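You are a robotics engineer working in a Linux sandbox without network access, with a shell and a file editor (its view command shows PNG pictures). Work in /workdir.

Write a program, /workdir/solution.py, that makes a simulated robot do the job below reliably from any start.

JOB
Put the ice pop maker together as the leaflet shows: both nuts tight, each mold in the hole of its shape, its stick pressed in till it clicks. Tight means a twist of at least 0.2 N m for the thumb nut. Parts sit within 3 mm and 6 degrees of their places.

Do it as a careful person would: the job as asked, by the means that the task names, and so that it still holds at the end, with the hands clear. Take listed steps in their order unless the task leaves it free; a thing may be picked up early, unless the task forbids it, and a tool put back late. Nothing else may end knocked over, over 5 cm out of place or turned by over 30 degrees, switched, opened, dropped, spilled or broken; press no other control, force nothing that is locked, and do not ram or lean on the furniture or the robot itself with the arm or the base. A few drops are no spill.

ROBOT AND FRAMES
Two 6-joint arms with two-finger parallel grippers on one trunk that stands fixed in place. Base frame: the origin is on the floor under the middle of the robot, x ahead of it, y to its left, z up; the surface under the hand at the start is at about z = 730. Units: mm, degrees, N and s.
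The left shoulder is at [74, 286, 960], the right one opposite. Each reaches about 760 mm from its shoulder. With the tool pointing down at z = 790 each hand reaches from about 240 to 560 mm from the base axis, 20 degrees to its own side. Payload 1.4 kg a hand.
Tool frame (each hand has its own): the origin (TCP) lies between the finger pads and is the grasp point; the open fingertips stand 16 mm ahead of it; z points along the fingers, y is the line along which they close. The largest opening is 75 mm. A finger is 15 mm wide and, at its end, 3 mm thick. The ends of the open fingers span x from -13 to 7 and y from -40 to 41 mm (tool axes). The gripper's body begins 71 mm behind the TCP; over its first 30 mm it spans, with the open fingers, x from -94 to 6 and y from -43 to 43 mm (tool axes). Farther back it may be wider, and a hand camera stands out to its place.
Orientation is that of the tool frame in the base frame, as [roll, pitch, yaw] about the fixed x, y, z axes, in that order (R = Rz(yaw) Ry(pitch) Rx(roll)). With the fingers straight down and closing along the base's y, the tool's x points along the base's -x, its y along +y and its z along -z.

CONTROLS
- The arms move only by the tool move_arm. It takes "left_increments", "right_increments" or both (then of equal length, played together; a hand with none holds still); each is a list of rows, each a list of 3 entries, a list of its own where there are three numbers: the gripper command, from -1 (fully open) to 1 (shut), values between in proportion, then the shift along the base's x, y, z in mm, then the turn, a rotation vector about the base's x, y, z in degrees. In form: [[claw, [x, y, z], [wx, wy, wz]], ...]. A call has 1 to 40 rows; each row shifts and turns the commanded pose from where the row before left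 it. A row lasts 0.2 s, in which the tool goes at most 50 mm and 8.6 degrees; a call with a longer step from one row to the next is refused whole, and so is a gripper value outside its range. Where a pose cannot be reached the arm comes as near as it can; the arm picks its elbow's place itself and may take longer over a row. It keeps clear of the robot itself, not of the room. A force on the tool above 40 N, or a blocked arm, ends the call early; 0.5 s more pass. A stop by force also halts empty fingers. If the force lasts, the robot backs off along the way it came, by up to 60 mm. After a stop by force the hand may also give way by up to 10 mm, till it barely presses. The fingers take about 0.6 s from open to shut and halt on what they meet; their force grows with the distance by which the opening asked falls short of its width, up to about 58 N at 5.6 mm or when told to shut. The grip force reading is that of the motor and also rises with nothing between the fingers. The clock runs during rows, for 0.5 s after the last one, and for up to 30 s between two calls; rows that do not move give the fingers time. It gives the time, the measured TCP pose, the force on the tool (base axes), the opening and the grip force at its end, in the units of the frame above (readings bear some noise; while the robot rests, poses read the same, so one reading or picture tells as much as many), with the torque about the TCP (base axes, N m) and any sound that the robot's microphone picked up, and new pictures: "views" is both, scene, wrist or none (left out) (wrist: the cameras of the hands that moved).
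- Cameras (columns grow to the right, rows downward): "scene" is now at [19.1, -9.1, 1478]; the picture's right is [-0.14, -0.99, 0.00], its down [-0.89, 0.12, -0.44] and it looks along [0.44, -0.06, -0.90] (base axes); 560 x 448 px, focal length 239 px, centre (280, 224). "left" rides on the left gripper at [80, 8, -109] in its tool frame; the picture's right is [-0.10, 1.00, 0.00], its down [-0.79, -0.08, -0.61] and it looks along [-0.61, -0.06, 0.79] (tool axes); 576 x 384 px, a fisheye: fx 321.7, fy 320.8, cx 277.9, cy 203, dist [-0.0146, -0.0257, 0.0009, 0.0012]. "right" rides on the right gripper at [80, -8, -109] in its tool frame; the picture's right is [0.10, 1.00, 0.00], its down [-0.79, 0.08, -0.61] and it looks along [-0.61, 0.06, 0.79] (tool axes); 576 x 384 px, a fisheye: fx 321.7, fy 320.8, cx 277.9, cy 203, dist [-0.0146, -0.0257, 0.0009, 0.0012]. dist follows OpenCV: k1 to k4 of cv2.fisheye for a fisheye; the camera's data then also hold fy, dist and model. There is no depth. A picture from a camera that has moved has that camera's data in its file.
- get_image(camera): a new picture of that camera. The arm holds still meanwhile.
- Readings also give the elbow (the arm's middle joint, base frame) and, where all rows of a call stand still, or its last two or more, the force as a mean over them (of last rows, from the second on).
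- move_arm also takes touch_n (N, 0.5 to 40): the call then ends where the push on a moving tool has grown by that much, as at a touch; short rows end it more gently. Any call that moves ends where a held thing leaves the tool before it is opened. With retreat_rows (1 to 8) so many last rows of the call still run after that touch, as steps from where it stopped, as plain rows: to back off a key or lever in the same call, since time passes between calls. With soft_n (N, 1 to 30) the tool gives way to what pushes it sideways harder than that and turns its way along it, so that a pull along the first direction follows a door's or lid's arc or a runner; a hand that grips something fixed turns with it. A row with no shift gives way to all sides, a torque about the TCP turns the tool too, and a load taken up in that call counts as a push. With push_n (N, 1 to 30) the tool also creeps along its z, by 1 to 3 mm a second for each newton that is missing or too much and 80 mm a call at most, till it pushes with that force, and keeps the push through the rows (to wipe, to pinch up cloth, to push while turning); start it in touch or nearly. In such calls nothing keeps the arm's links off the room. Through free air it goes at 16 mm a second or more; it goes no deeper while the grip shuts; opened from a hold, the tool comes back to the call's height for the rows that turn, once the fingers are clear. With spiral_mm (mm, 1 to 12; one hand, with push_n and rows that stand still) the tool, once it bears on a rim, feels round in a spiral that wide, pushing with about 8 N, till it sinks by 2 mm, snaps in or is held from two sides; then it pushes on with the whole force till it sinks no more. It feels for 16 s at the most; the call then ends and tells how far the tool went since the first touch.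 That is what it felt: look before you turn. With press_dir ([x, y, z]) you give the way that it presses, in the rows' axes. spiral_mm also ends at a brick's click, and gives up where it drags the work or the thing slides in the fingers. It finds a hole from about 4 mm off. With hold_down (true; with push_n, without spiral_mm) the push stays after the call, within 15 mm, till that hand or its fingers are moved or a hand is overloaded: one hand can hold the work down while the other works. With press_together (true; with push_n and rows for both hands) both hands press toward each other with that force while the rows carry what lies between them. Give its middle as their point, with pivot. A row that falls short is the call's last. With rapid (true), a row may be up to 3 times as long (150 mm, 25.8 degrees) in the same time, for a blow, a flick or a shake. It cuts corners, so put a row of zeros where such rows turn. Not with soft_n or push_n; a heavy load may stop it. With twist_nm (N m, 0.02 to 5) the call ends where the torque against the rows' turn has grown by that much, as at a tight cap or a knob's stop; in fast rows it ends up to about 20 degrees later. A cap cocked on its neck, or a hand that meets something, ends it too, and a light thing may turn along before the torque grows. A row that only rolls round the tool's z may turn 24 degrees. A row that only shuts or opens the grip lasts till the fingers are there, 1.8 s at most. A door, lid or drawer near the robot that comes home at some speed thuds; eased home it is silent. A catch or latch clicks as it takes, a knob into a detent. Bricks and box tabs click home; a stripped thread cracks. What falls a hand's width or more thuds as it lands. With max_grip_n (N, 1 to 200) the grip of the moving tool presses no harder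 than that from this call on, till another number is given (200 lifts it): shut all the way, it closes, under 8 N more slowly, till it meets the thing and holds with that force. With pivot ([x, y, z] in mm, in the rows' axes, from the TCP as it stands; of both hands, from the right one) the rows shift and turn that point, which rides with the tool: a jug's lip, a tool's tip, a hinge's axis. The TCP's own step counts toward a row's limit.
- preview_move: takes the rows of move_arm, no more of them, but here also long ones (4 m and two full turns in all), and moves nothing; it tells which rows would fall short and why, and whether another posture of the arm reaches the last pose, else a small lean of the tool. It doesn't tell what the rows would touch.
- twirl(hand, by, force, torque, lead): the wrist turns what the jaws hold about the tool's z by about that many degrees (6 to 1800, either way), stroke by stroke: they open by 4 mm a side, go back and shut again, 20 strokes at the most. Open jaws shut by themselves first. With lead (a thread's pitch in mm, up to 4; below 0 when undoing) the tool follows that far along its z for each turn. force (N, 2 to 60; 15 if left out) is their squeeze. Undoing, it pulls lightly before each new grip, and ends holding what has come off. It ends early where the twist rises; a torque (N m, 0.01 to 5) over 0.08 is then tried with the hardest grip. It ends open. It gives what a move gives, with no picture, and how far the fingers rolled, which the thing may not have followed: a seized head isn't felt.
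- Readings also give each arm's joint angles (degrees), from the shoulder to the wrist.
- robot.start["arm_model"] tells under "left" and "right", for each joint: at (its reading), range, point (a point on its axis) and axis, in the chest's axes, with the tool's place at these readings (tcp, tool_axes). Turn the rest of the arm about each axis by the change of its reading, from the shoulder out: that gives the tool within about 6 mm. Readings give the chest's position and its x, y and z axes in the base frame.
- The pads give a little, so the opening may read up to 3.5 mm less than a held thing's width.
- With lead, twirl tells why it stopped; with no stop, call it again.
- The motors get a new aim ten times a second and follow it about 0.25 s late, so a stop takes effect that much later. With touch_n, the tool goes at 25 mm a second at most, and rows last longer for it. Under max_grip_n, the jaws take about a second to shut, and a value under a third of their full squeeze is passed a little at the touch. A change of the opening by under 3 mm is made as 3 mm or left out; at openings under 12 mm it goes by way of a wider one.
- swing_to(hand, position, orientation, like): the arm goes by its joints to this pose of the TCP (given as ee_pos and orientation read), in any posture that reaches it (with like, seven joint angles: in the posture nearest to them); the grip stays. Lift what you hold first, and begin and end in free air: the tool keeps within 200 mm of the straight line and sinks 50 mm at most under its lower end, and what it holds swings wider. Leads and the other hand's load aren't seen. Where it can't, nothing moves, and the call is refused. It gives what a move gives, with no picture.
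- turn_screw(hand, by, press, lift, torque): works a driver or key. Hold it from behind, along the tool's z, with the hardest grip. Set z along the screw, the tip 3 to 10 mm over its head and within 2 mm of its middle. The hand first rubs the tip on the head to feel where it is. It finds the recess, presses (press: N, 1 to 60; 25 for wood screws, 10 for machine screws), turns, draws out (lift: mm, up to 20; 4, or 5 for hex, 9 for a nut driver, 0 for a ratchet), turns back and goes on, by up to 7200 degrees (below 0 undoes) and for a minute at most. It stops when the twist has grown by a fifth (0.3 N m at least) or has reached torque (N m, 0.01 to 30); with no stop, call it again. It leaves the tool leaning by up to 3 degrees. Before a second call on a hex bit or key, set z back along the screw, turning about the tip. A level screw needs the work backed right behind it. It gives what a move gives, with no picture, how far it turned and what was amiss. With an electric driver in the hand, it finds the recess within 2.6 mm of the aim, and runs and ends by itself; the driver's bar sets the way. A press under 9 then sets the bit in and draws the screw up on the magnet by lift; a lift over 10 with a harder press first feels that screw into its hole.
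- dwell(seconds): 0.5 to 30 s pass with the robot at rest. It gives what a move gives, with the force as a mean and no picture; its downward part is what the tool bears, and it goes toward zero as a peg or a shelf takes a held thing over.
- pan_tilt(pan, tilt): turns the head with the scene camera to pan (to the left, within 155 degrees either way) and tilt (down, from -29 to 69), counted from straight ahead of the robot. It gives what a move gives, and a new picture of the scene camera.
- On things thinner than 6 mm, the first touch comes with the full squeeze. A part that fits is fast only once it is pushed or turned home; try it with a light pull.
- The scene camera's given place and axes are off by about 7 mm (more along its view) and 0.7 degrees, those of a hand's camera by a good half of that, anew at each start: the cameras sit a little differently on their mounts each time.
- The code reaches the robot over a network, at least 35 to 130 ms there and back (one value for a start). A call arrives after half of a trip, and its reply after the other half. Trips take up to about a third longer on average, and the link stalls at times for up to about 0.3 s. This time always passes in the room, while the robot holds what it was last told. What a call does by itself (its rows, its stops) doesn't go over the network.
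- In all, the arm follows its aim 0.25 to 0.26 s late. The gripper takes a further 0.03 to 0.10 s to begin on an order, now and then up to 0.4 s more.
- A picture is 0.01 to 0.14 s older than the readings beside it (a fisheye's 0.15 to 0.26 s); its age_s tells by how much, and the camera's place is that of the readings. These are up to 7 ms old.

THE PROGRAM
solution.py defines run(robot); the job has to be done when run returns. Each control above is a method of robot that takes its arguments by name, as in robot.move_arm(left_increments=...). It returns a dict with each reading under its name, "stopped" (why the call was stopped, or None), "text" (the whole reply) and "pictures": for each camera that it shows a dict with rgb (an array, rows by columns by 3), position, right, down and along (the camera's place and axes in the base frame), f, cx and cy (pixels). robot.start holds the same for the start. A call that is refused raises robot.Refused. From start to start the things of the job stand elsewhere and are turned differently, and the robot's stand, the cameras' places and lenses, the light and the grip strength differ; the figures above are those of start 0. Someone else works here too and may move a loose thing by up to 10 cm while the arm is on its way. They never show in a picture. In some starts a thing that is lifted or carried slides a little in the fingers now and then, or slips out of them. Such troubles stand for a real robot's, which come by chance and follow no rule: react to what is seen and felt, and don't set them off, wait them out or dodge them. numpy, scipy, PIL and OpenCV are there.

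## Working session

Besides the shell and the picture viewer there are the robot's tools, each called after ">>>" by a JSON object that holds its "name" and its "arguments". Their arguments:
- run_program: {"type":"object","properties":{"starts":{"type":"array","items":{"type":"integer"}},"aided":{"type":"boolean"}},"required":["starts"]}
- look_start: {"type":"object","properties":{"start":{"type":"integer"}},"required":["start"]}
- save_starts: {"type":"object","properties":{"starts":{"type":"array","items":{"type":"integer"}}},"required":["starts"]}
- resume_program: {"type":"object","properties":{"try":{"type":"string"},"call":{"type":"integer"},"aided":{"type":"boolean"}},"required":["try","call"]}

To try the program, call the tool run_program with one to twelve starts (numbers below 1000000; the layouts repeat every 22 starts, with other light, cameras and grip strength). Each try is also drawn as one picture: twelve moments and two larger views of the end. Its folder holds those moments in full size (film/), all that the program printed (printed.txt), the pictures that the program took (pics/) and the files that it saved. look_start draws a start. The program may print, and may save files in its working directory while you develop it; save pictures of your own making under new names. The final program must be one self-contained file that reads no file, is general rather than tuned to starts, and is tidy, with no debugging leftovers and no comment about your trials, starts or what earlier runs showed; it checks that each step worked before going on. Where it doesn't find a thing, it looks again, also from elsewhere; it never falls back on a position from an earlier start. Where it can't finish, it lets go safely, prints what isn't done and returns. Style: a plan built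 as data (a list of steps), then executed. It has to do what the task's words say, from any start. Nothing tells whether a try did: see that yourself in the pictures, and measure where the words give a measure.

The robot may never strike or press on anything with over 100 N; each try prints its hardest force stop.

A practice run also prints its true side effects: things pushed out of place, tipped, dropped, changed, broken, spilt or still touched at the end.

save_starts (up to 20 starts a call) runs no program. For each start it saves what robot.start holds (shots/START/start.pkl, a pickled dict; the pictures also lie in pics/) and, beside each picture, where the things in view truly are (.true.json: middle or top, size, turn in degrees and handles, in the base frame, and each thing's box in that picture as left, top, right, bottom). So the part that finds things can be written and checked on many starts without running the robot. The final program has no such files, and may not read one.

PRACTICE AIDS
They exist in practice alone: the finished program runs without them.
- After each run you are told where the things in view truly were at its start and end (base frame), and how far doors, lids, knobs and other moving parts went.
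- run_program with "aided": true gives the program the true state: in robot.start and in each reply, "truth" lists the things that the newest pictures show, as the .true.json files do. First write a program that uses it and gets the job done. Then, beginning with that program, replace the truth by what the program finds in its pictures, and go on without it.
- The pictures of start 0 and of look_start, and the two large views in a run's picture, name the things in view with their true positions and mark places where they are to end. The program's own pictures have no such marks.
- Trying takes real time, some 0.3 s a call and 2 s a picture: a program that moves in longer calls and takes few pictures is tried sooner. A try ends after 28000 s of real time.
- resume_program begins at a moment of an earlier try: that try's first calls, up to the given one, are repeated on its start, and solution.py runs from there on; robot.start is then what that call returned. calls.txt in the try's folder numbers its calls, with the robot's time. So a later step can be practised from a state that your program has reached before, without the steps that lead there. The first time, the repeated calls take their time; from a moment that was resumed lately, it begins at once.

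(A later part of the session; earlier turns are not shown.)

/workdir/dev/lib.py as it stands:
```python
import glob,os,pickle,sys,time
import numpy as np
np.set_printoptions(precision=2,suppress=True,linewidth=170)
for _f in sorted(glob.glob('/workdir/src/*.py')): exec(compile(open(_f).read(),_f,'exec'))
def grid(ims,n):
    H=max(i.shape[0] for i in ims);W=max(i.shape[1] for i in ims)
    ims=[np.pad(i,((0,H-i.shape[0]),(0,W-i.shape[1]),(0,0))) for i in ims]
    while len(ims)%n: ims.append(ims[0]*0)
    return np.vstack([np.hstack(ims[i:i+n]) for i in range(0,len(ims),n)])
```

```bash
cd /workdir; cat src/l_handling.py src/n_job.py src/o_run.py
```

```text
# ------------------------------------------------------------------ taking, carrying and letting go

GRIP_FORCE = {"base": 50, "rack": 50, "stand": 50, "plate": 200, "nut": 40, "mold": 25, "stick": 50}
NUDGED = np.array([1.5, 1.5, 0.3, 0.5, 0.5, 2.5])


def sliding_room(world, body, by, riders=()):
    """The least room that a thing has while it slides along the table by so much."""
    space = Space(world, "left", [body, *riders], alone=True)
    space.floor -= 50
    return space.piece_room(body.shape, shifted(body.T, along([by], 20))).min()


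class Handler(Surveyor):
    """Takes things and moves them."""

    whim, rack_place = 0.0, None

    def confirm(self, body, hand):
        """Looks at a thing that is about to be taken, and makes sure that it is where it was."""
        world, before = self.world, body.T
        world.loosen([body], NUDGED)
        pictures = self.look(hand)
        wanted = 0.65 if body.kind == "nut" and self.whim < 1 else 0.5
        if body.support < wanted and not body.arm and not body.home:
            world.refit(pictures, body)
            body.doubted |= body.evidence > 20 and body.support < 0.4
        self.expect_no_surprise()
        if body.kind == "nut" and not body.arm and world.turn_up(pictures, body):
            raise Failure("the nut lies the other way up")
        if norm(gap(before, body.T)[0]) > 10 or angle(before[:3, 2], body.T[:3, 2]) > 8:
            body.doubted |= body.kind == "nut" and not body.arm and not body.home
            raise Failure(f"the {body.kind} has moved")

    def disturb(self, body):
        """Takes in that the fingers may have shifted a thing, which is then looked for anew if it lies loose."""
        self.world.loosen([body], 2 * NUDGED)
        if not body.arm and not body.home:
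            body.doubted = True
            self.world.loosen([self.world.one("rack")], NUDGED * LEVEL)

    def widest(self, body, hand, local, least):
        """The widest opening from the least up with which the fingers have room on their way in."""
        openings = np.minimum(least + np.array([14, 9, 4, 0]), FULL_OPEN)
        space = Space(self.world, hand, [body])
        room = np.min([space.room(np.tile(backed(body.T @ local, distance), (4, 1, 1)), openings)
                       for distance in (0, 15, 32, STAND_OFF)], 0)
        return openings[np.minimum(room, (openings - least) / 2 + 4.5).argmax()]

    def reach(self, body, hand, local, opening):
        """Brings the open fingers round a thing, to a pose in its frame."""
        self.openings[hand] = opening
        self.travel(hand, backed(body.T @ local, STAND_OFF), alone=not body.arm)
        self.confirm(body, hand)
        self.slide(hand, backed(body.T @ local, 32))
        self.settle(hand, backed(body.T @ local, 26), 1.5, 1.0, 1)
        self.slide(hand, body.T @ local, pace=5)
        self.settle(hand, body.T @ local, 1.5, 1.2, 4)
        if norm(gap(self.arms[hand].T, body.T @ local)[0]) > 5:
            self.disturb(body)
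            raise Failure(f"the {hand} hand does not get to the {body.kind}")

    def pinch(self, body, hold):
        """Brings the fingers round a thing and shuts them on it."""
        local, least = hold.askew or (hold.T, hold.width + AJAR)
        self.reach(body, hold.hand, local, self.widest(body, hold.hand, local, least))
        self.open_to(hold.hand, 0, max_grip_n=GRIP_FORCE[family(body.kind)])
        opening = self.arms[hold.hand].opening
        if not max(hold.width - 5, 0.8) < opening < hold.width + 3.5:
            self.disturb(body)
            raise Failure(f"the {body.kind} is not between the fingers")

    def note_held(self, body, hold):
        """Takes in that the fingers have shut on a thing, which centres it and turns it flat to them."""
        world, arm = self.world, self.arms[hold.hand]
        T, axes, pad = arm.T @ invert(hold.T), arm.T[:3, :3], apply(arm.T, PAD)
        if hold.askew:
            world.put(body, T, np.array([2.5, 1, 2.5, 3, 6, 3]), arm, axes, pad)
        else:
            world.pass_to(body, arm)
            world.loosen([body], np.array([0.4, 3, 0.4, 3, 1.5, 3]), axes, pad)
            world.tie(body, T, arm, np.array([4, 0.3, 4, 0.8, 6, 0.8]), axes, pad)

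    def check_hold(self, body):
        """Makes sure by a picture how a thing lies in the fingers."""
        self.look(body.arm.hand)
        self.expect_no_surprise()

    def take(self, body, hold):
        """Takes a thing out of its place; if it is caught on the way, it is put back."""
        hand, arm, way = hold.hand, self.arms[hold.hand], hold.exit
        self.pinch(body, hold)
        self.note_held(body, hold)
        body.home = None
        if hold.askew:
            self.relax(hand)
            self.look(hand)
        if hold.askew or body.T[2, 2] < 0.97:
            way = Planner(self.world, body).way_out() or way
        poses = [arm.T, *shifted(arm.T, along([unit(way[0]) * min(norm(way[0]), 7), *way], 30))]
        for count, T in enumerate(poses[1:]):
            self.slide(hand, T, pace=7, rest=0)
            lag = gap(arm.reading, self.aims[hand])[0]
            if norm(lag[:2]) > 12 or lag[2] > 20:
                self.relax(hand)
                for back in poses[count::-1]:
                    self.slide(hand, back, pace=7, rest=0)
                self.let_go(hand)
                self.disturb(body)
                raise Failure(f"the {body.kind} is caught on its way out")
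        self.check_hold(body)

    def let_go(self, hand):
        """Opens the fingers and draws them back."""
        arm = self.arms[hand]
        self.world.jolt(arm)
        if arm.load:
            self.world.pass_to(arm.load, None)
        self.open_to(hand, arm.opening + AJAR + 2)
        self.slide(hand, backed(arm.T, 50), pace=8)

    def hand_over(self, body, leg):
        giver = body.arm.hand
        self.travel(giver, leg.T @ invert(body.grip))
        self.check_hold(body)
        self.pinch(body, leg.next)
        self.note_held(body, leg.next)
        self.let_go(giver)
        self.world.jolt(body.arm)
        self.park(giver)
        self.check_hold(body)

    def put_down(self, body, T):
        """Sets a held thing down on a flat place."""
        hand = body.arm.hand
        self.travel(hand, shifted(T, 30 * Z) @ invert(body.grip))
        self.look(hand)
        self.line_up(body, shifted(T, 6 * Z), 3)
        self.lower(hand, body.T[2, 3] - T[2, 3] + 3)
        self.let_go(hand)
        rest = shifted(T, (body.T[:3, 3] - T[:3, 3]) * (1, 1, 0))
        self.world.put(body, rest, np.array([3, 3, 1, 1, 1, 4] if T[2, 2] > 0.99 else [4, 4, 3, 6, 6, 6]))
        self.look(hand)

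    def lay_aside(self, body):
        """Frees the hand that holds a thing, by putting the thing wherever it can rest."""
        planner = Planner(self.world, body)
        T = planner.resting_place(planner.held())
        if T is None:
            raise Failure(f"there is no place to put the {body.kind} down")
        self.put_down(body, T)

    def nudge(self, body, hold):
        """Pushes a thing along with the fingertips, after which it has to be found anew."""
        arm, (by,) = self.arms[hold.hand], hold.exit
        self.reach(body, hold.hand, hold.T, hold.width)
        start = arm.T
        for step in along([by], 20):
            self.slide(hold.hand, shifted(start, step), pace=4)
        body.T, body.doubted = shifted(body.T, (arm.T - start)[:3, 3] * (1, 1, 0) - 5 * unit(by)), True
        self.world.loosen([body], 4 * NUDGED)
        self.slide(hold.hand, shifted(arm.T, -5 * unit(by)))
        self.slide(hold.hand, backed(arm.T, 50), pace=8)
        raise Failure(f"the {body.kind} had to be pushed into the open")

    def drag(self, body, near, by, riders=()):
        """Slides the base or the rack along the table by a socket near a point, with what rides on it."""
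        every, holds, group = grasps_of(body.kind), [], [body, *riders]
        poses = body.T @ every.poses
        for hand in HANDS:
            costs = hardship(Space(self.world, hand, alone=True), [poses, backed(poses, STAND_OFF)], every.widths + AJAR)
            stages = [shifted(poses, by / 2), shifted(poses, by), backed(shifted(poses, by), 50)]
            costs += hardship(Space(self.world, hand, group, alone=True), stages, every.widths + AJAR)
            costs += every.costs + poses[:, 2, 2] + norm(poses[:, :3, 3] - near) / 100
            costs += self.whim * CHANCE.random(len(costs))
            holds += [Hold(hand, every.poses[i], every.widths[i], costs[i]) for i in best_of(costs, poses, 1)]
        if not holds:
            raise Failure(f"no hand reaches the {body.kind}")
        hold = min(holds, key=lambda hold: hold.cost)
        hand, arm = hold.hand, self.arms[hold.hand]
        self.pinch(body, hold)
        start = arm.T
        for pace in (6, 3):
            self.slide(hand, shifted(start, by), pace)
        for each in group:
            each.T = twist(np.concatenate(gap(start, arm.T)) * LEVEL, start[:3, 3]) @ each.T
        self.world.loosen(group, np.array([2, 2, 0.1, 0.05, 0.05, 3]), about=arm.T[:3, 3])
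        self.relax(hand)
        self.let_go(hand)
        self.look(hand)
        self.expect_no_surprise()

    def cargo(self, rack):
        """The loose parts that rest on the rack."""
        return [body for body in self.world.bodies if body.kind in PARTS and not body.arm and not body.home
                and (abs(apply(invert(rack.T), body.centre)[:2]) < 115).all()]

    def draw_rack(self, part, cost):
        """Slides the rack nearer, if a part on it costs much less to take then; tells whether it did."""
        world, rack = self.world, self.world.one("rack")
        cargo, by = self.cargo(rack), (world.table[0, 0] + 70 - rack.T[0, 3]) * X
        if part not in cargo or norm(by) < 50 or self.whim > 2:
            return False
        with imagined([rack, *cargo], by):
            if Planner(world, part).least_cost() > min(cost - 2.5, HARD):
                return False
        if sliding_room(world, rack, by, cargo) < 8:
            if self.whim < 1:
                raise Failure("other things lie in the way of the rack")
            return False
        self.rack_place = self.rack_place or tuple(rack.T[:3, 3])
        self.drag(rack, rack.centre, by, cargo)
        return True

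    def fetch(self, bodies, seat):
        """Gets one of some parts into a hand that can seat it; gives the part and its pose in the seat."""
        for load in [arm.load for arm in self.arms.values() if arm.load and arm.load not in bodies]:
            self.lay_aside(load)
        bodies = [body for body in bodies if body.arm] or bodies
        for _ in range(7):
            legs = [(body, Planner(self.world, body, self.whim).leg(seat)) for body in bodies]
            body, leg = min(legs, key=lambda each: each[1].cost if each[1] else np.inf)
            cost = leg.hold.cost + 2 * min(self.whim, 1) if leg and leg.to != "nudge" else np.inf
            if cost > HARD and self.draw_rack(body, cost):
                continue
            if not leg:
                break
            bodies = [body]
            if leg.to == "nudge":
                self.nudge(body, leg.hold)
            if not body.arm:
                self.take(body, leg.hold)
                shift, rotation = gap(leg.hold.T, invert(body.grip))
                if norm(shift) > 6 or norm(rotation) > 10:
                    continue
            if leg.to == "seat":
                return body, leg.T
            if leg.to == "over":
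                self.hand_over(body, leg)
            else:
                self.put_down(body, leg.T)
        raise Failure(f"no way is found to bring the {bodies[0].kind} to its place")

    def withdraw(self, hand):
        """Gets a hand out of a tight spot, back along its fingers or upward."""
        arm, space = self.arms[hand], Space(self.world, hand)
        load = arm.load and (arm.load.shape, arm.load.grip)
        if not load and self.openings[hand] == 0:
            self.relax(hand)
            self.open_to(hand, arm.opening + AJAR + 5)
        if space.room([arm.T], load=load)[0] > 12:
            return
        plain, aslant = [Z] if load else [-arm.T[:3, 2], Z], unit(rot(Z, range(0, 360, 45)) @ X + Z / 3)
        ways = []
        for bonus, directions in ((8, plain), (0, aslant)):
            for length, direction in itertools.product((50, 90), directions):
                poses = np.array(between(arm.T, shifted(arm.T, length * direction), 10, 9))
                if arm.solve(poses)[1].min() > 1:
                    room = space.room(poses, load=load)
                    ways.append((bonus + min(room[-1], 15) + 3 * min(room.min(), 6), poses[-1]))
        if ways:
            self.slide(hand, max(ways, key=lambda way: way[0])[1], pace=7)

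    def off_by(self, body, T, level):
        """How far a thing lies sideways from where it would be at pose T, from its underside up to a level."""
        low, high = body.shape.solids[0].low, body.shape.solids[0].high
        corners = block((low[0], high[0]), (low[1], high[1]), (0, level)) * (0.85, 0.5, 1)
        return norm((apply(body.T, corners) - apply(T, corners))[:, :2]).max()

    def line_up(self, body, T, within, level=0.0, tries=6):
        """Brings a held thing to T, until it lies no more than so far to the side or meets something below."""
        hand = body.arm.hand
        while tries > 0:
            above = max(body.T[2, 3] - T[2, 3] - 12, 0)
            self.slide(hand, shifted(T, above * Z) @ invert(body.grip), pace=6)
            tries -= 0.25 if above else 1
            if self.strain(hand) > 9 or self.off_by(body, T, level) < within and abs(body.T[2, 3] - T[2, 3]) < 2:
                break

    def sink(self, body, T, ease):
        """Lowers a held thing to T by short steps, unless it meets something and the strain grows beyond ease."""
        hand = body.arm.hand
        for _ in range(5):
            above = body.T[2, 3] - T[2, 3]
            if above > 1.5 and self.strain(hand) < ease:
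                self.slide(hand, shifted(T, max(above - 7, 0) * Z) @ invert(body.grip), pace=2.5)

    def lower(self, hand, depth):
        """Aims the tool so much lower, less by what it presses on something already."""
        depth -= max(self.strain(hand) - 4, 0)
        self.steer(hand, [shifted(self.aims[hand], -depth * Z)], 3, 9)
# ------------------------------------------------------------------ the job

# Steps of one stage may be taken in any order; a stage begins when the one before it is done.
Step = collections.namedtuple("Step", "stage action kind where", defaults=["", ""])
PLAN = [
    Step(0, "survey"),
    Step(1, "draw_near", "base"),
    Step(2, "stand_up", "sticks"),
    *[Step(3, "place", "stand", where) for where in ("left", "right")],
    Step(4, "place", "plate", "top"),
    *[Step(5, "screw", "nut", where) for where in ("right", "left")],
    *[Step(6, "place", form + " mold", where) for where in ("far", "near") for form in FORMS],
    *[Step(7, "plug", form + " stick", where) for where in ("far", "near") for form in FORMS],
    Step(8, "put_back", "rack"),
    Step(9, "inspect"),
]
ATTEMPTS, WITHIN_REACH = 12, 440.0


class Job(Fitter):
    """The actions of the plan, and its execution."""

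    done = ()

    def pull_for(self, base):
        """The shift that brings the base's sockets to where a hand reaches down on them, and the one that needs it."""
        farthest_pull = min(self.world.table[0, 0] + 70 - base.T[0, 3], 0)
        shifts = block(np.arange(0, farthest_pull - 1, -10), (0, -15, 15, 30, 45), (0,))
        sockets = apply(base.T, block((STUD_X, -STUD_X), (0,), (0,))) + shifts[:, None]
        beyond = np.min([norm((sockets - foot)[..., :2]) for foot in ARM_FOOT.values()], 0) - WITHIN_REACH
        beyond = np.maximum(beyond, sockets[..., 0] - WITHIN_REACH).clip(0)
        rooms = np.array([sliding_room(self.world, base, by) for by in shifts])
        costs = 4 * beyond.max(1) + norm(shifts * (0.5, 1, 0)) + 8 * (min(rooms[0], 20) - rooms).clip(0)
        best = costs.argmin() if costs[0] - costs.min() > 35 else 0
        return shifts[best], sockets[0, beyond[0].argmax()]

    def draw_near(self, kind, _):
        base = self.world.one(kind)
        for _ in range(3):
            by, socket = self.pull_for(base)
            if not by.any():
                break
            self.drag(base, socket, by)

    def stand_up(self, *_):
        """Stands those sticks in the rack that would be hard to get at once the assembly is in the way."""
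        world = self.world
        for stick in [stick for stick in world.all("stick") if stick.arm or stick.T[2, 2] < 0.9]:
            if not stick.arm:
                gone = [body for body in world.bodies if body.kind in COUNTS]
                assembly = world.add("assembly", world.one("base").T, np.zeros(6))
                later = Planner(world, stick, without=gone).least_cost()
                world.remove(assembly)
                if later < 6 + 2 * self.whim or later < Planner(world, stick).least_cost() + 1.5:
                    continue
            for seat in rack_seats(world)[:3]:
                if Planner(world, stick, self.whim).leg(seat):
                    self.set_in(stick, seat, self.fetch([stick], seat)[1])
                    break

    def occupant(self, kind, where):
        """The part that is in a place, if there is one."""
        bodies = self.world.all(kind)
        if all(body.home != where for body in bodies):
            with contextlib.suppress(Failure):
                seat = seat_of(self.world, kind, where)
                for body in [body for body in bodies if not body.home and not body.arm and sits(body, seat)][:1]:
                    body.home = where
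        return next((body for body in bodies if body.home == where), None)

    def spares(self, kind):
        bodies = [body for body in self.world.all(kind) if not body.home]
        if not bodies:
            raise Failure(f"no {kind} is found")
        return bodies

    def place(self, kind, where):
        if kind.split()[0] in FORMS and not any(arm.load for arm in self.arms.values()):
            self.straighten()
        seat, body = seat_of(self.world, kind, where), self.occupant(kind, where)
        if not body:
            body, T = self.fetch(self.spares(kind), seat)
            self.set_in(body, seat, T)
            body.home = where
        return body, seat

    def screw(self, kind, where):
        seat, nut = seat_of(self.world, kind, where), self.occupant(kind, where)
        if nut:
            hand = max(HANDS, key=lambda hand: len(sweep(self.world, hand, seat.parent)))
        else:
            nut, _ = self.fetch(self.spares(kind), seat)
            hand = nut.arm.hand
            self.start_nut(nut, seat)
            nut.home = where
        self.screw_down(nut, seat, hand)

    def plug(self, kind, where):
        stick, seat = self.place(kind, where)
        if not stick.clicked:
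            self.press_home(stick, seat)

    def put_back(self, kind, _):
        """Slides the rack back to its place, if it was drawn nearer."""
        rack = self.world.one(kind)
        for _ in range(3):
            if not self.rack_place or norm(self.rack_place - rack.T[:3, 3]) < 20:
                return
            self.drag(rack, rack.centre, (self.rack_place - rack.T[:3, 3]) * (1, 1, 0), self.cargo(rack))
        raise Failure("the rack does not go back to its place")

    def inspect(self, *_):
        """Looks the assembly over from both sides, and makes sure that every part is still in its place."""
        world = self.world
        world.shake()
        points = apply(world.one("plate").T, block(np.linspace(-120, 120, 7), (-43, 43), (25,)))
        for hand in HANDS:
            self.scan(hand, points, 2, flattest=70)
        self.expect_no_surprise()
        self.straighten()
        for body in world.built():
            if body.kind.split()[0] in FORMS and not sits(body, seat_of(world, body.kind, body.home), 1.5):
                body.home = None
                raise Failure(f"a {body.kind} has come out of its place")
        for hand in HANDS:
            self.park(hand)

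    def recover(self, keep):
        """Gets the hands clear, puts down what they hold unless it is to be kept, and looks round."""
        for _ in range(4):
            try:
                for hand in HANDS:
                    self.withdraw(hand)
                for body in [arm.load for arm in self.arms.values() if arm.load]:
                    if body.doubted or not keep:
                        self.lay_aside(body)
                self.review()
                return
            except Exception as failure:
                print("While recovering:", failure)

    def attempt(self, step, count):
        """Tries a step; tells whether it worked."""
        self.whim = min(0.5 * count, 3)
        try:
            getattr(self, step.action)(step.kind, step.where)
            return True
        except Exception as failure:
            print(f"{describe(step)}, attempt {count + 1}: {failure}")
            self.recover(keep=count % 3 < 2 and count + 1 < ATTEMPTS)
            return False

    def execute(self, plan):
        """Takes the steps stage by stage, a failed one again after the others; gives those that are not done."""
        counts, step = collections.Counter(), None
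        while True:
            self.done = [each for each in self.done if not each.where or self.occupant(each.kind, each.where)]
            left = [each for each in plan if each not in self.done]
            ready = [each for each in left if each.stage == left[0].stage and counts[each] < ATTEMPTS]
            if not ready:
                return left
            if step not in ready or not any(arm.load for arm in self.arms.values()):
                step = min(ready, key=lambda each: counts[each] // 2)
            if self.attempt(step, counts[step]):
                self.done.append(step)
            counts[step] += 1

    def finish(self):
        self.recover(keep=False)
        with contextlib.suppress(Failure):
            self.put_back("rack", "")
        for hand in HANDS:
            with contextlib.suppress(Failure):
                self.park(hand)


def describe(step):
    return " ".join(word for word in (step.action.replace("_", " "), step.where, step.kind) if word)
def run(robot):
    job = Job(robot)
    left = job.execute(PLAN)
    if left:
        job.finish()
        print("Not done:", "; ".join(describe(step) for step in left))
    else:
        print("The ice pop maker is assembled.")
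```

```bash
cd /workdir; cat src/m_fitting.py; cat dev/t86.py; cat dev/hooks.py dev/xall.py
```

```text
# ------------------------------------------------------------------ fitting the parts

SEATED, SETTLING = np.array([0.6, 0.6, 0.4, 0.6, 0.6, 1.5]), np.array([1.5, 1.5, 2.5, 1.5, 1.5, 1.5])
NUT_OPENING, TIGHT = 40.0, 0.33


class Fitter(Handler):
    """Puts parts into their seats, screws them on and presses them home."""

    def feel_for(self, body, height):
        """Circles ever wider with a held thing that bears on a rim, until its middle sinks below a height."""
        hand = body.arm.hand
        aim, circle = self.aims[hand], rot(Z, range(0, 360, 30)) @ X
        for radius in (4, 5.5, 7, 8.5, 10):
            self.steer(hand, [shifted(aim, radius * way) for way in circle], 8, 8, 0)
            if body.centre[2] < height:
                break
        self.steer(hand, [aim], 8, 8)

    def insert(self, body, seat, T):
        """Lowers a held part into its seat, past each rim on the way, and keeps hold of it."""
        hand = body.arm.hand

        def over(height):
            return shifted(seat.parent.T @ T, height * Z)

        def level(height):
            return apply(over(height), body.shape.centre)[2]

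        self.travel(hand, over(seat.gates[0][0] + 14) @ invert(body.grip))
        for gate, play in seat.gates:
            past, deep = gate - min(gate / 2, 7), gate - min(gate + 1, 12)
            for attempt in range(6):
                if attempt or body.centre[2] > level(gate + 20):
                    self.line_up(body, over(gate + 9), 2)
                self.check_hold(body)
                astray = CHANCE.normal(size=3) * (1, 1, 0) * 0.4 * attempt
                self.line_up(body, shifted(over(gate + 3), astray), play, seat.gates[0][0] - gate)
                ease = self.strain(hand) + 4
                self.sink(body, shifted(over(deep), astray), ease)
                if body.centre[2] > level(past):
                    self.feel_for(body, level(gate - 3))
                    self.sink(body, shifted(body.T, (level(deep) - body.centre[2]) * Z), ease)
                if body.centre[2] < level(past):
                    break
                self.world.jolt(body.arm)
                self.world.loosen([seat.parent], SEATED)
                self.world.loosen([body], 2 * SLIP, body.arm.T[:3, :3], apply(body.arm.T, PAD))
                self.lower(hand, -10)
            else:
                raise Failure(f"the {body.kind} does not go in")
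        if seat.force:
            self.line_up(body, over(WAIST + 4), 2)
            return self.wedge(body, seat, over)
        if gate > 25:
            self.line_up(body, over(6), 2, tries=1)
        self.sink(body, shifted(body.T, (level(-4) - body.centre[2]) * Z), ease)
        if body.centre[2] > level(4) and family(body.kind) != "stick":
            self.feel_for(body, level(3))

    def inward(self, stick):
        """The way to push on a stick: down, and a little toward the plate's middle lest the assembly tip."""
        plate = self.world.one("plate")
        return unit(-0.18 * plate.T[:3, 1] * np.sign(apply(invert(plate.T), stick.centre)[1]) - Z)

    def drive(self, body, hand, way, depth, forces):
        """Pushes the tool down by a depth, harder while it is held up, unless a thing clicks; gives the last force."""
        arm, start, touch = self.arms[hand], self.aims[hand], self.arms[hand].reading[:3, 3]
        gone, stage = 0.0, 0
        for _ in range(50):
            force = forces[stage]
            aim = links(hand, straining(hand, shifted(start, -(gone + 4) * Z), force * way))[0]
            through, way_gone = self.steer(hand, [aim], 7, 2, 2), touch - arm.reading[:3, 3]
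            stage = max(stage + int(way_gone[2] < gone + 2.5) - int(way_gone[2] > gone + 6), 0)
            gone = way_gone[2]
            if body.clicked or not through or gone > depth or stage == len(forces) or norm(way_gone[:2]) > 12:
                break
        self.steer(hand, [shifted(start, -gone * Z)], 20, 5)
        self.world.jolt(arm)
        self.world.shake()
        return force

    def wedge(self, stick, seat, over):
        """Pushes a held stick into a mold that grips its blade, with a look before and another on the way."""
        hand = stick.arm.hand
        for goal in (11, -8):
            self.look(hand)
            height = misfit(stick, seat)[1]
            if not stick.clicked:
                self.line_up(stick, over(min(height, WAIST)), 1.0, CAP, 3)
                self.drive(stick, hand, self.inward(stick), height - goal, np.arange(0, seat.force + 1, 2))

    def set_in(self, body, seat, T):
        """Puts a held part into its seat, lets go of it and makes sure that it sits there."""
        world, hand = self.world, body.arm.hand
        self.insert(body, seat, T)
        self.lower(hand, 0)
        self.let_go(hand)
        world.loosen([body], SETTLING)
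        world.shake(0.5)
        self.look(hand)
        margin = 2 if seat.parent.kind == "rack" else 1
        if not sits(body, seat, margin):
            world.loosen([body], 2 * SETTLING)
            self.scan(hand, apply(body.T, body.shape.skin(120)[0]), 2, near=170, flattest=75)
        self.expect_no_surprise()
        if not sits(body, seat, margin):
            raise Failure(f"the {body.kind} does not sit in its place")
        if family(body.kind) != "stick":
            T = seat.parent.T @ T
            world.tie(body, T, seat.parent, SEATED, T[:3, :3], T[:3, 3])

    def lay_aside(self, body):
        """Frees the hand that holds a thing; a stick goes into the rack if it can."""
        for seat in rack_seats(self.world) if family(body.kind) == "stick" and not body.doubted else ():
            leg = Planner(self.world, body).leg(seat)
            if leg and leg.to == "seat":
                return self.set_in(body, seat, leg.T)
        return super().lay_aside(body)

    def twist_nut(self, hand, stand, degrees, press=0.0, **options):
        """Turns the tool clockwise about a stud, pressing down by so much for all but the last of the way."""
        T, turns = self.arms[hand].T, np.linspace(0, degrees, 1 + math.ceil(degrees / 8))[1:]
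        about = stand.T @ turned(np.zeros(3), -turns) @ invert(stand.T)
        sunk = press * (turns < degrees - 20)
        return self.follow(hand, shifted(about @ T, -sunk[:, None] * Z), 8.5, **options)

    def start_nut(self, nut, seat):
        """Sets a held nut on its stud and gives it the first turn."""
        hand, stand = nut.arm.hand, seat.parent
        poses = sweep(self.world, hand, stand)
        self.insert(nut, seat, turned(NUT_STARTS * Z, azimuth((invert(stand.T) @ poses[1] @ nut.grip)[:3, 0])))
        self.twist_nut(hand, stand, 4 * len(poses) - 12, twist_nm=0.2)
        self.lower(hand, 0)
        self.world.jolt(nut.arm)
        self.world.pass_to(nut, None)
        self.world.put(nut, stand.T @ pose(at=NUT_STARTS * Z), SEATED)

    def regrip_nut(self, hand, poses, index, force):
        """Opens the fingers round a nut, rolls them to one of the poses of the sweep and shuts them again."""
        arm = self.arms[hand]
        self.open_to(hand, NUT_OPENING)
        now = (poses[:, :3, 0] @ arm.T[:3, 0]).argmax()
        way = np.linspace(now, index, 1 + math.ceil(abs(now - index) / 4)).round().astype(int)
        self.follow(hand, poses[way], 20, rapid=True)
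        self.settle(hand, poses[index], 1.5, 1.5, 2)
        self.open_to(hand, 0, max_grip_n=force)
        if not 21 < arm.opening < 30:
            raise Failure("the nut is not between the fingers")

    def tighten(self, hand, stand, poses):
        """Turns a nut on in small steps with a hard grip; tells whether the twist has risen far enough."""
        self.regrip_nut(hand, poses, max(len(poses) // 2 - 10, 0), 200)
        torques = [0.0]
        while len(torques) < 24 and min(torques[-2:]) < TIGHT and torques[-1] < TIGHT + 0.09:
            self.twist_nut(hand, stand, 3)
            torques.append(self.reply[hand + "_torque"][2])
        self.relax(hand)
        return np.sort(torques)[-3:].mean() > TIGHT - 0.05

    def screw_down(self, nut, seat, hand):
        """Turns a nut that sits on its stud, stroke by stroke, until it is tight."""
        world, arm, stand = self.world, self.arms[hand], seat.parent
        poses = sweep(world, hand, stand)
        if norm(arm.T[:3, 3] - poses[0, :3, 3]) > 10:
            self.reach(nut, hand, invert(nut.T) @ poses[0], NUT_OPENING)
        for _ in range(10 + 900 // len(poses)):
            self.regrip_nut(hand, poses, 0, 15)
            if self.twist_nut(hand, stand, 4 * len(poses) - 8, 3, twist_nm=0.15):
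                continue
            self.open_to(hand, NUT_OPENING)
            world.shake()
            world.put(nut, stand.T @ pose(at=(NUT_ENDS + 1.5) * Z), np.array([1, 1, 2.5, 1, 1, 1]))
            self.look(hand)
            poses = sweep(world, hand, stand)
            if apply(invert(stand.T), nut.T[:3, 3])[2] < NUT_ENDS + 3 and self.tighten(hand, stand, poses):
                self.let_go(hand)
                world.shake(2)
                self.look(hand)
                return
        raise Failure("the nut does not come tight")

    def pressing(self, body, sites, force):
        """The best hand, pose in a thing's frame and opening with which the fingertips bear on one of some sites."""
        options, tips = [], block((-4.5, 5.8), (0,), FINGERTIP[2:])
        for (point, axis, opening, cost), side, lean in itertools.product(sites, (1, -1), range(-40, 41, 5)):
            along_fingers = rot(axis, lean) @ -Z
            R = np.c_[np.cross(side * axis, along_fingers), side * axis, along_fingers]
            lowest = min(tips @ R.T, key=lambda tip: tip[2]) if lean else R @ FINGERTIP
            options.append((pose(R, point - lowest), opening, cost + (lean / 40) ** 2))
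        every = Grasps(*map(np.array, zip(*options)))
        poses, best = body.T @ every.poses, (np.inf,)
        for hand in HANDS:
            space = Space(self.world, hand, [body], alone=True)
            costs = hardship(space, [backed(poses, distance) for distance in (0, 25, STAND_OFF)], every.widths)
            costs += every.costs + yielding(hand, poses, force) + self.whim * CHANCE.random(len(costs))
            if costs.min() < best[0]:
                best = costs.min(), hand, every.poses[costs.argmin()], every.widths[costs.argmin()]
        if len(best) == 1:
            raise Failure(f"no hand can press on the {body.kind}")
        return best[1:]

    def press(self, body, sites, way, height, forces):
        """Pushes with the fingertips on a thing that has so far still to go; gives the last force."""
        hand, local, opening = self.pressing(body, sites, forces[-1] * way)
        world, arm = self.world, self.arms[hand]
        self.reach(body, hand, shifted(local, 4 * Z), opening)
        self.lower(hand, 4)
        force = self.drive(body, hand, way, height + 14, forces)
        body.T = shifted(body.T, -np.clip((body.T @ local - arm.T)[2, 3], 0, height) * Z)
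        self.slide(hand, backed(arm.T, STAND_OFF), pace=8)
        world.shake(1.5)
        world.loosen([body], np.array([0.5, 0.5, 2, 1, 1, 1]))
        self.look(hand)
        return force

    def press_home(self, stick, seat):
        """Pushes on a stick's cap at both sides of the handle until it clicks."""
        sites, height = [((CAP + 4) * Z, X, 27, 0), ((CAP + 4) * Z, Y, 17, 1)], max(misfit(stick, seat)[1], 0)
        forces = (6, 12, 17, 21, 25, 29, 33, 37) if height < 8 else (*range(0, 20, 2), 22, 26, 30, 34)
        force = self.press(stick, sites, self.inward(stick), height, forces)
        if not stick.clicked and (misfit(stick, seat)[1] > 0.8 or force < 29):
            raise Failure(f"the {stick.kind} does not click")

    def straighten(self):
        """Presses the plate level again, if the stands have rocked in their sockets and stuck there."""
        base, plate = self.world.one("base"), built_in(self.world, "plate", "top")
        for ends in ((1, -1), (1,), (-1,), ()):
            rise = plate.T[:3, 1] @ base.T[:3, 2]
            if abs(rise) < 2.2 * RAD:
                return
            sites = [(np.array([end * 112, 25 * np.sign(rise), PLATE_TOP]), axis, 3, 0)
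                     for end in ends for axis in rot(Z, range(0, 180, 30)) @ X]
            if sites:
                self.press(plate, sites, -Z, 0, (8, 16, 22))
        raise Failure("the plate does not lie level")
from vw import *
R=sorted(pickle.load(open('/tmp/held0.pkl','rb'))+pickle.load(open('/tmp/held1.pkl','rb')),key=lambda r:r[:2])
sel=[r for r in R if (r[0],r[1]) in [('032_start25',246),('032_start25',257),('032_start25',271),('032_start25',326),('030_start11',556),('030_start11',591),('032_start0',639),('030_start8',595),('032_start38',415)]]+[r for r in R if r[2]=='stand'][:8]
for run,k,kind,e,dt,sup,ev,h,pics,me,ref in sel:
    w=load(f'/workdir/runs/{run}/w/{k}.pkl');P=[w.picture(h,decoded(p)) for h,p in pics.items()];a=w.arms[h];b=a.load
    err=lambda:((b.centre-me['centre'])-(w.one('base').centre-ref['centre'])).round()
    print(run,k,kind,err(),round(dt),f'{sup:.2f}/{ev:.0f} m{ev*(sup-.3):.0f}',end=' | ')
    T0,P0,res=b.T,w.P.copy(),[]
    for d in [(0,0,0)]+[(7*math.cos(t),7*math.sin(t),0) for t in np.arange(6)*np.pi/3]+[(0,0,8),(0,0,-8)]:
        w.P=P0.copy();ax=a.T[:3,:3];T=twist(np.r_[ax@(d[0],0,d[1]),ax@(0,d[2],0)],apply(a.T,PAD))@T0
        w.put(b,T,np.array([3,.4,3,1,5,1.]),a,ax,apply(a.T,PAD));w.fit(P,[b],current=False);res.append((b.merit,b.support,err(),angle(b.T[:3,2],Z)-me['tilt']))
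    res.sort(key=lambda r:-r[0]);print(*[f'm{m:.0f} {s:.2f} {e} {t:.0f};' for m,s,e,t in res[:3]])
# ---- development hooks (not part of the final program)
import pickle as _pickle, time as _time, io as _io, os as _os, traceback as _tb
np.set_printoptions(precision=2,suppress=True,linewidth=170)
_NAMED={**{'S:'+k:v for k,v in SHAPES.items()}}
class _P(_pickle.Pickler):
    def persistent_id(s,o):
        if isinstance(o,type) and globals().get(o.__name__) is o and o.__module__==World.__module__: return 'C:'+o.__name__
        if isinstance(o,Shape): return [k for k,v in _NAMED.items() if v is o][0]
        if isinstance(o,_Robot): return 'R'
    def reducer_override(s,o):
        t=type(o)
        if globals().get(t.__name__) is t and t.__module__==World.__module__ and not isinstance(o,(Shape,tuple)):
            return object.__new__,(t,),o.__dict__
        return NotImplemented
class _U(_pickle.Unpickler):
    def persistent_load(s,k): return None if k=='R' else globals()[k[2:]] if k[0]=='C' else _NAMED[k]
def _dump(o,f):
    d=o.__dict__.get('done') if isinstance(o,Job) else None
    if d: o.done=[PLAN.index(x) for x in d]
    _P(open(f,'wb')).dump(o)
    if d: o.done=d
def _load(f):
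    o=_U(open(f,'rb')).load()
    if isinstance(o,Job): o.done=[PLAN[i] for i in o.done]
    for w in (o,getattr(o,'world',0),o[0] if isinstance(o,tuple) else 0):
        for b in getattr(w,'bodies',()): b.__dict__.setdefault('clicked',False)
    return o
class _Robot:
    def __init__(s,r,n=0):
        s.r=r;s.start=r.start;s.Refused=r.Refused;s.n=n;s.f=open('log.pkl','wb');s.put('start',{},r.start);s.t=0
    def put(s,name,k,o):
        o=dict(o);o['pictures']={c:dict(p,rgb=cv2.imencode('.png',p['rgb'])[1]) for c,p in (o.get('pictures') or {}).items()}
        _pickle.dump((s.n,name,k,o),s.f);s.f.flush()
    def __getattr__(s,name):
        def f(**k):
            o=getattr(s.r,name)(**k);s.n+=1;s.put(name,k,o);s.t=o.get('time',s.t)
            if o.get('stopped'): print(f'  [{s.n}] stopped:',o['stopped'])
            if o.get('heard'): print(f'  [{s.n}] heard:',o['heard'],[o.get(h+'_wrist_force') for h in HANDS if h+'_increments' in k])
            for key in o:
                if 'out of reach' in key: print(f'  [{s.n}]',key,o[key])
            return o
        return f
def brief(b): return f'{b.kind} {b.centre.round(1)} z{b.T[:3,2].round(2)} x{b.T[:3,0].round(2)} sup {b.support:.2f}/{b.evidence:.0f}'
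def overlay(w,c,sc=1.5,crop=None):
    im=cv2.resize(c.rgb[...,::-1].clip(0,255).astype(np.uint8),None,fx=sc,fy=sc,interpolation=cv2.INTER_CUBIC)
    for b in w.bodies:
        e=Edges(c,b.shape,b.T,[(o.shape,o.T) for o in w.bodies if o is not b])
        for u,k in zip((c.pixels(apply(b.T,b.shape.points[e.index]))+.5)*sc-.5,e.by_colour): cv2.circle(im,tuple((u*16).astype(int).tolist()),14,(255,0,255) if k else (0,0,0),-1,cv2.LINE_AA,4)
    if crop is not None: im=im[int(crop[1]*sc):int(crop[3]*sc),int(crop[0]*sc):int(crop[2]*sc)]
    return im[::-1,::-1].copy() if c.name!='scene' else im
_look=Rig.look
def _look2(self,hand):
    _os.makedirs('w',exist_ok=True)
    pic=self.snap(hand);_dump((self.world,{}),f'w/{self.robot.n}_before.pkl')
    self.snap=lambda h:pic
    try: r=_look(self,hand)
    finally: del self.snap
    _dump(self.world,f'w/{self.robot.n}.pkl')
    low=[f'{b.kind} {b.support:.2f}/{b.evidence:.0f}{"?" if b.doubted else ""}' for b in self.world.bodies if b.doubted or b.support<.35 and b.evidence>(25 if b.kind in PARTS else 150)]
    if low: print(f'  [{self.robot.n}] low',low)
    return r
Rig.look=_look2
def _tilt(T): return round(math.degrees(math.acos(np.clip(-T[2,2],-1,1))))
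def _trace(cls,name,before=None,after=None):
    f=getattr(cls,name)
    def g(s,*a,**k):
        if before: print(f'  [{s.robot.n}] {name}',before(s,*a,**k))
        r=f(s,*a,**k)
        if after: print(f'  [{s.robot.n}] {name} ->',after(s,r,*a,**k))
        return r
    setattr(cls,name,g)
def _hold(b,h): return f'{b.kind} at {b.centre.round()} {h.hand} w{h.width:.0f} z{apply(h.T,PAD)[2]:.0f} t{_tilt(b.T@h.T)} c{h.cost:.1f}{" askew" if h.askew else ""} exit {h.exit and np.round(h.exit[-1])}'
_trace(Job,'pinch',lambda s,b,h:_hold(b,h),lambda s,r,b,h:f'opening {s.arms[h.hand].opening}')
_trace(Job,'take',None,lambda s,r,b,h:f'sup {b.support:.2f}/{b.evidence:.0f} off plan {np.concatenate(gap(invert(h.T),b.grip)).round(1)}')
_trace(Job,'hand_over',lambda s,b,l:apply(l.T,b.shape.centre).round(),lambda s,r,b,l:f'sup {b.support:.2f}/{b.evidence:.0f} off plan {np.concatenate(gap(invert(l.next.T),b.grip)).round(1)}')
_trace(Job,'put_down',lambda s,b,T:f'{b.kind} {T[:3,3].round()} {T[:3,2].round(1)}',lambda s,r,b,T:brief(b))
_trace(Job,'insert',lambda s,b,seat,T:f't{_tilt(seat.parent.T@T@invert(b.grip))}',lambda s,r,b,seat,T:np.round(misfit(b,seat),1))
_trace(Job,'set_in',None,lambda s,r,b,seat,T:f'{np.round(misfit(b,seat),1)} sup {b.support:.2f}/{b.evidence:.0f}')
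_trace(Job,'feel_for',None,lambda s,r,b,z:f'{b.centre[2]-z:.1f} {s.reply[b.arm.hand+"_wrist_force"]}')
_trace(Job,'drive',None,lambda s,r,b,h,w,d,f:f'{b.kind} depth {d:.0f} force {r} clicked {b.clicked}')
_trace(Job,'nudge',lambda s,b,h:_hold(b,h))
_trace(Job,'lay_aside',lambda s,b:brief(b))
_trace(Job,'find_again',lambda s,b:brief(b))
_trace(Job,'adopt',None,lambda s,r,*a:brief(r)+(f' bore {r.bore:.1f}' if r.kind=='nut' else ''))
_trace(Job,'drag',lambda s,b,k,by,*a:by,lambda s,r,b,*a:brief(b))
_trace(Job,'pressing',None,lambda s,r,b,si,f:f'{r[0]} t{_tilt(b.T@r[1])} w{r[2]}')
_trace(Job,'press_home',None,lambda s,r,b,seat:f'{np.round(misfit(b,seat),1)}')
_trace(Job,'tighten',lambda s,h,st,p:f'sweep {len(p)}',lambda s,r,*a:r)
_attempt=Job.attempt
def _attempt2(s,step,count):
    checkpoint(s,f'{describe(step)} #{count}');r=_attempt(s,step,count)
    if not r: s.fails=s.__dict__.get('fails',0)+1
    if s.__dict__.get('fails',0)>MAXFAILS: raise RuntimeError('too many failures')
    return r
Job.attempt=_attempt2
MAXFAILS=14
def carry_on(job,stop=99):
    left=job.execute([s for s in PLAN if s.stage<=stop])
    if left: job.finish()
    checkpoint(job,'end');say('left',[describe(s) for s in left][:3],'fails',job.__dict__.get('fails',0),'t',job.robot.t)
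def checkpoint(job,tag=''):
    _os.makedirs('w',exist_ok=True);_dump(job,f'w/job{job.robot.n}.pkl');print(f'== [{job.robot.n}] t={job.robot.t} cpu={_time.process_time():.0f} {tag}')
def resumed(robot,folder,n):
    job=_load(f'/workdir/runs/{folder}/w/job{n}.pkl');job.robot=_Robot(robot,n);return job
def rep(job,h,tag=''):
    o=job.reply;a=job.arms[h];s,r=gap(a.reading,job.aims[h])
    print(f'[{job.robot.n}]',tag,h,'T',a.T[:3,3],'lag',s,r,'F',o[h+'_wrist_force'],o[h+'_torque'],'w',o[h+'_gripper_width'],o[h+'_grip_force'])
import sys as _sys
def quiet():
    _sys.stdout=open('out.txt','w',buffering=1)
def say(*a): print(*a);print(*a,file=_sys.__stdout__ if False else _OUT)
_OUT=_sys.stdout
def guarded(f):
    def run(robot):
        global _OUT
        _OUT=_sys.stdout;quiet()
        try: f(robot)
        except Exception: print(_tb.format_exc());say(_tb.format_exc()[-200:])
        finally: _sys.stdout=_OUT
    return run
def _loud(name):
    f=getattr(Job,name)
    def g(s,*a,**k):
        try: return f(s,*a,**k)
        except Failure: raise
        except Exception: print(_tb.format_exc());raise
    setattr(Job,name,g)
for _n in 'survey draw_near stand_up place screw plug put_back inspect withdraw lay_aside review'.split(): _loud(_n)
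_wo=Planner.way_out
def _wo2(s):
    r=_wo(s);print('  [0] way_out',r and (len(r),np.round(r[-1])));return r
Planner.way_out=_wo2
_trace(Job,'study',lambda s,b,p:brief(b))
@guarded
def run(robot):
    carry_on(Job(_Robot(robot)))
```

```bash
cd /workdir/dev; ls -la /tmp/held*.pkl; cat t84.py; cat t85.py; cat ed.py; cat vw.py | head -40
```

```text
-rw-r--r-- 1 agent agent 68146715 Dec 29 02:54 /tmp/held0.pkl
-rw-r--r-- 1 agent agent 59439350 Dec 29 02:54 /tmp/held1.pkl
# error of held parts (relative to the error of the base) at each look
from vw import *
out=[]
for d in sorted(glob.glob('/workdir/runs/03[02]_start*'))[int(sys.argv[1])::2]:
    run=os.path.basename(d);L=log(run)
    for k in L:
        if not L[k]['pictures'] or not os.path.exists(f'{d}/w/{k}.pkl'): continue
        w=load(f'{d}/w/{k}.pkl');h=list(L[k]['pictures'])[0];b=w.arms[h].load if h in HANDS else None
        if not b: continue
        tr=L[k].get('truth',[]);name={'stand':'end stand','plate':'mold plate','nut':'thumb nut'}.get(b.kind,b.kind.replace('stick','pop stick'))
        me=[t for t in tr if t['name']==name and norm(np.array(t['centre'])-b.centre)<35];ref=[t for t in tr if t['name']=='freezer base']
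        if me and ref and norm(b.centre-w.one('base').centre)<220:
            me=min(me,key=lambda t:norm(np.array(t['centre'])-b.centre))
            e=(b.centre-me['centre'])-(w.one('base').centre-ref[0]['centre'])
            out.append((run,k,b.kind,e,angle(b.T[:3,2],Z)-me['tilt'],b.support,b.evidence,h,L[k]['pictures'],me,ref[0]))
    del L
pickle.dump(out,open(f'/tmp/held{sys.argv[1]}.pkl','wb'))
import pickle,numpy as np
R=sorted(pickle.load(open('/tmp/held0.pkl','rb'))+pickle.load(open('/tmp/held1.pkl','rb')),key=lambda r:r[:2])
for fam in ('stand','plate','nut','mold','stick'):
    r=[x for x in R if x[2].endswith(fam) and not (x[0]=='032_start25' and 250<x[1]<530)];e=np.array([np.linalg.norm(x[3][:2]) for x in r])
    print(fam,len(r),'lateral pct',np.percentile(e,[50,90,97]).round(1),'tilt',np.percentile([abs(x[4]) for x in r],[50,90,97]).round(1),[(x[0][1:3]+'_'+x[0][9:],x[1],round(v,1)) for x,v in zip(r,e.tolist()) if v>3.5][:12])
def sub(p,a,b,n=1):
    p='/workdir/src/'+p+'.py' if '/' not in p else p
    s=open(p).read();assert s.count(a)>=1,(p,a);open(p,'w').write(s.replace(a,b) if n==0 else s.replace(a,b,n))
def cut(p,a,b,new):
    p='/workdir/src/'+p+'.py' if '/' not in p else p
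    s=open(p).read();i=s.index(a);j=s.index(b,i) if b else len(s);open(p,'w').write(s[:i]+new+s[j:])
exec(open("/workdir/dev/lib.py").read())
import os
exec(compile(open('/workdir/dev/hooks.py').read(),'hooks','exec'))
load,dump=_load,_dump
def oldlog(run):
    L=pickle.load(open(f'/workdir/runs/{run}/log.pkl','rb'))
    for i in range(1,len(L)):
        for k,v in L[i-1][2].items():
            if k!='pictures': L[i][2].setdefault(k,v)
    return [l[2] for l in L]
def folder(run): return sorted(glob.glob(f'/workdir/runs/{run}'))[-1]
def log(run):
    f=open(folder(run)+'/log.pkl','rb');L={}
    while True:
        try: n,name,k,o=pickle.load(f)
        except Exception: return L
        L[n]=dict(o,name=name,args=k)
def decoded(p): return dict(p,rgb=cv2.imdecode(p['rgb'],1))
def seen(run,n,L=None,before=False):
    L=L or log(run);w=load(f'{folder(run)}/w/{n}_before.pkl')[0] if before else load(f'{folder(run)}/w/{n}.pkl')
    return w,[w.picture(h,decoded(p)) for h,p in L[n]['pictures'].items()]
__all__=[k for k in globals() if k[:2]!='__']
```

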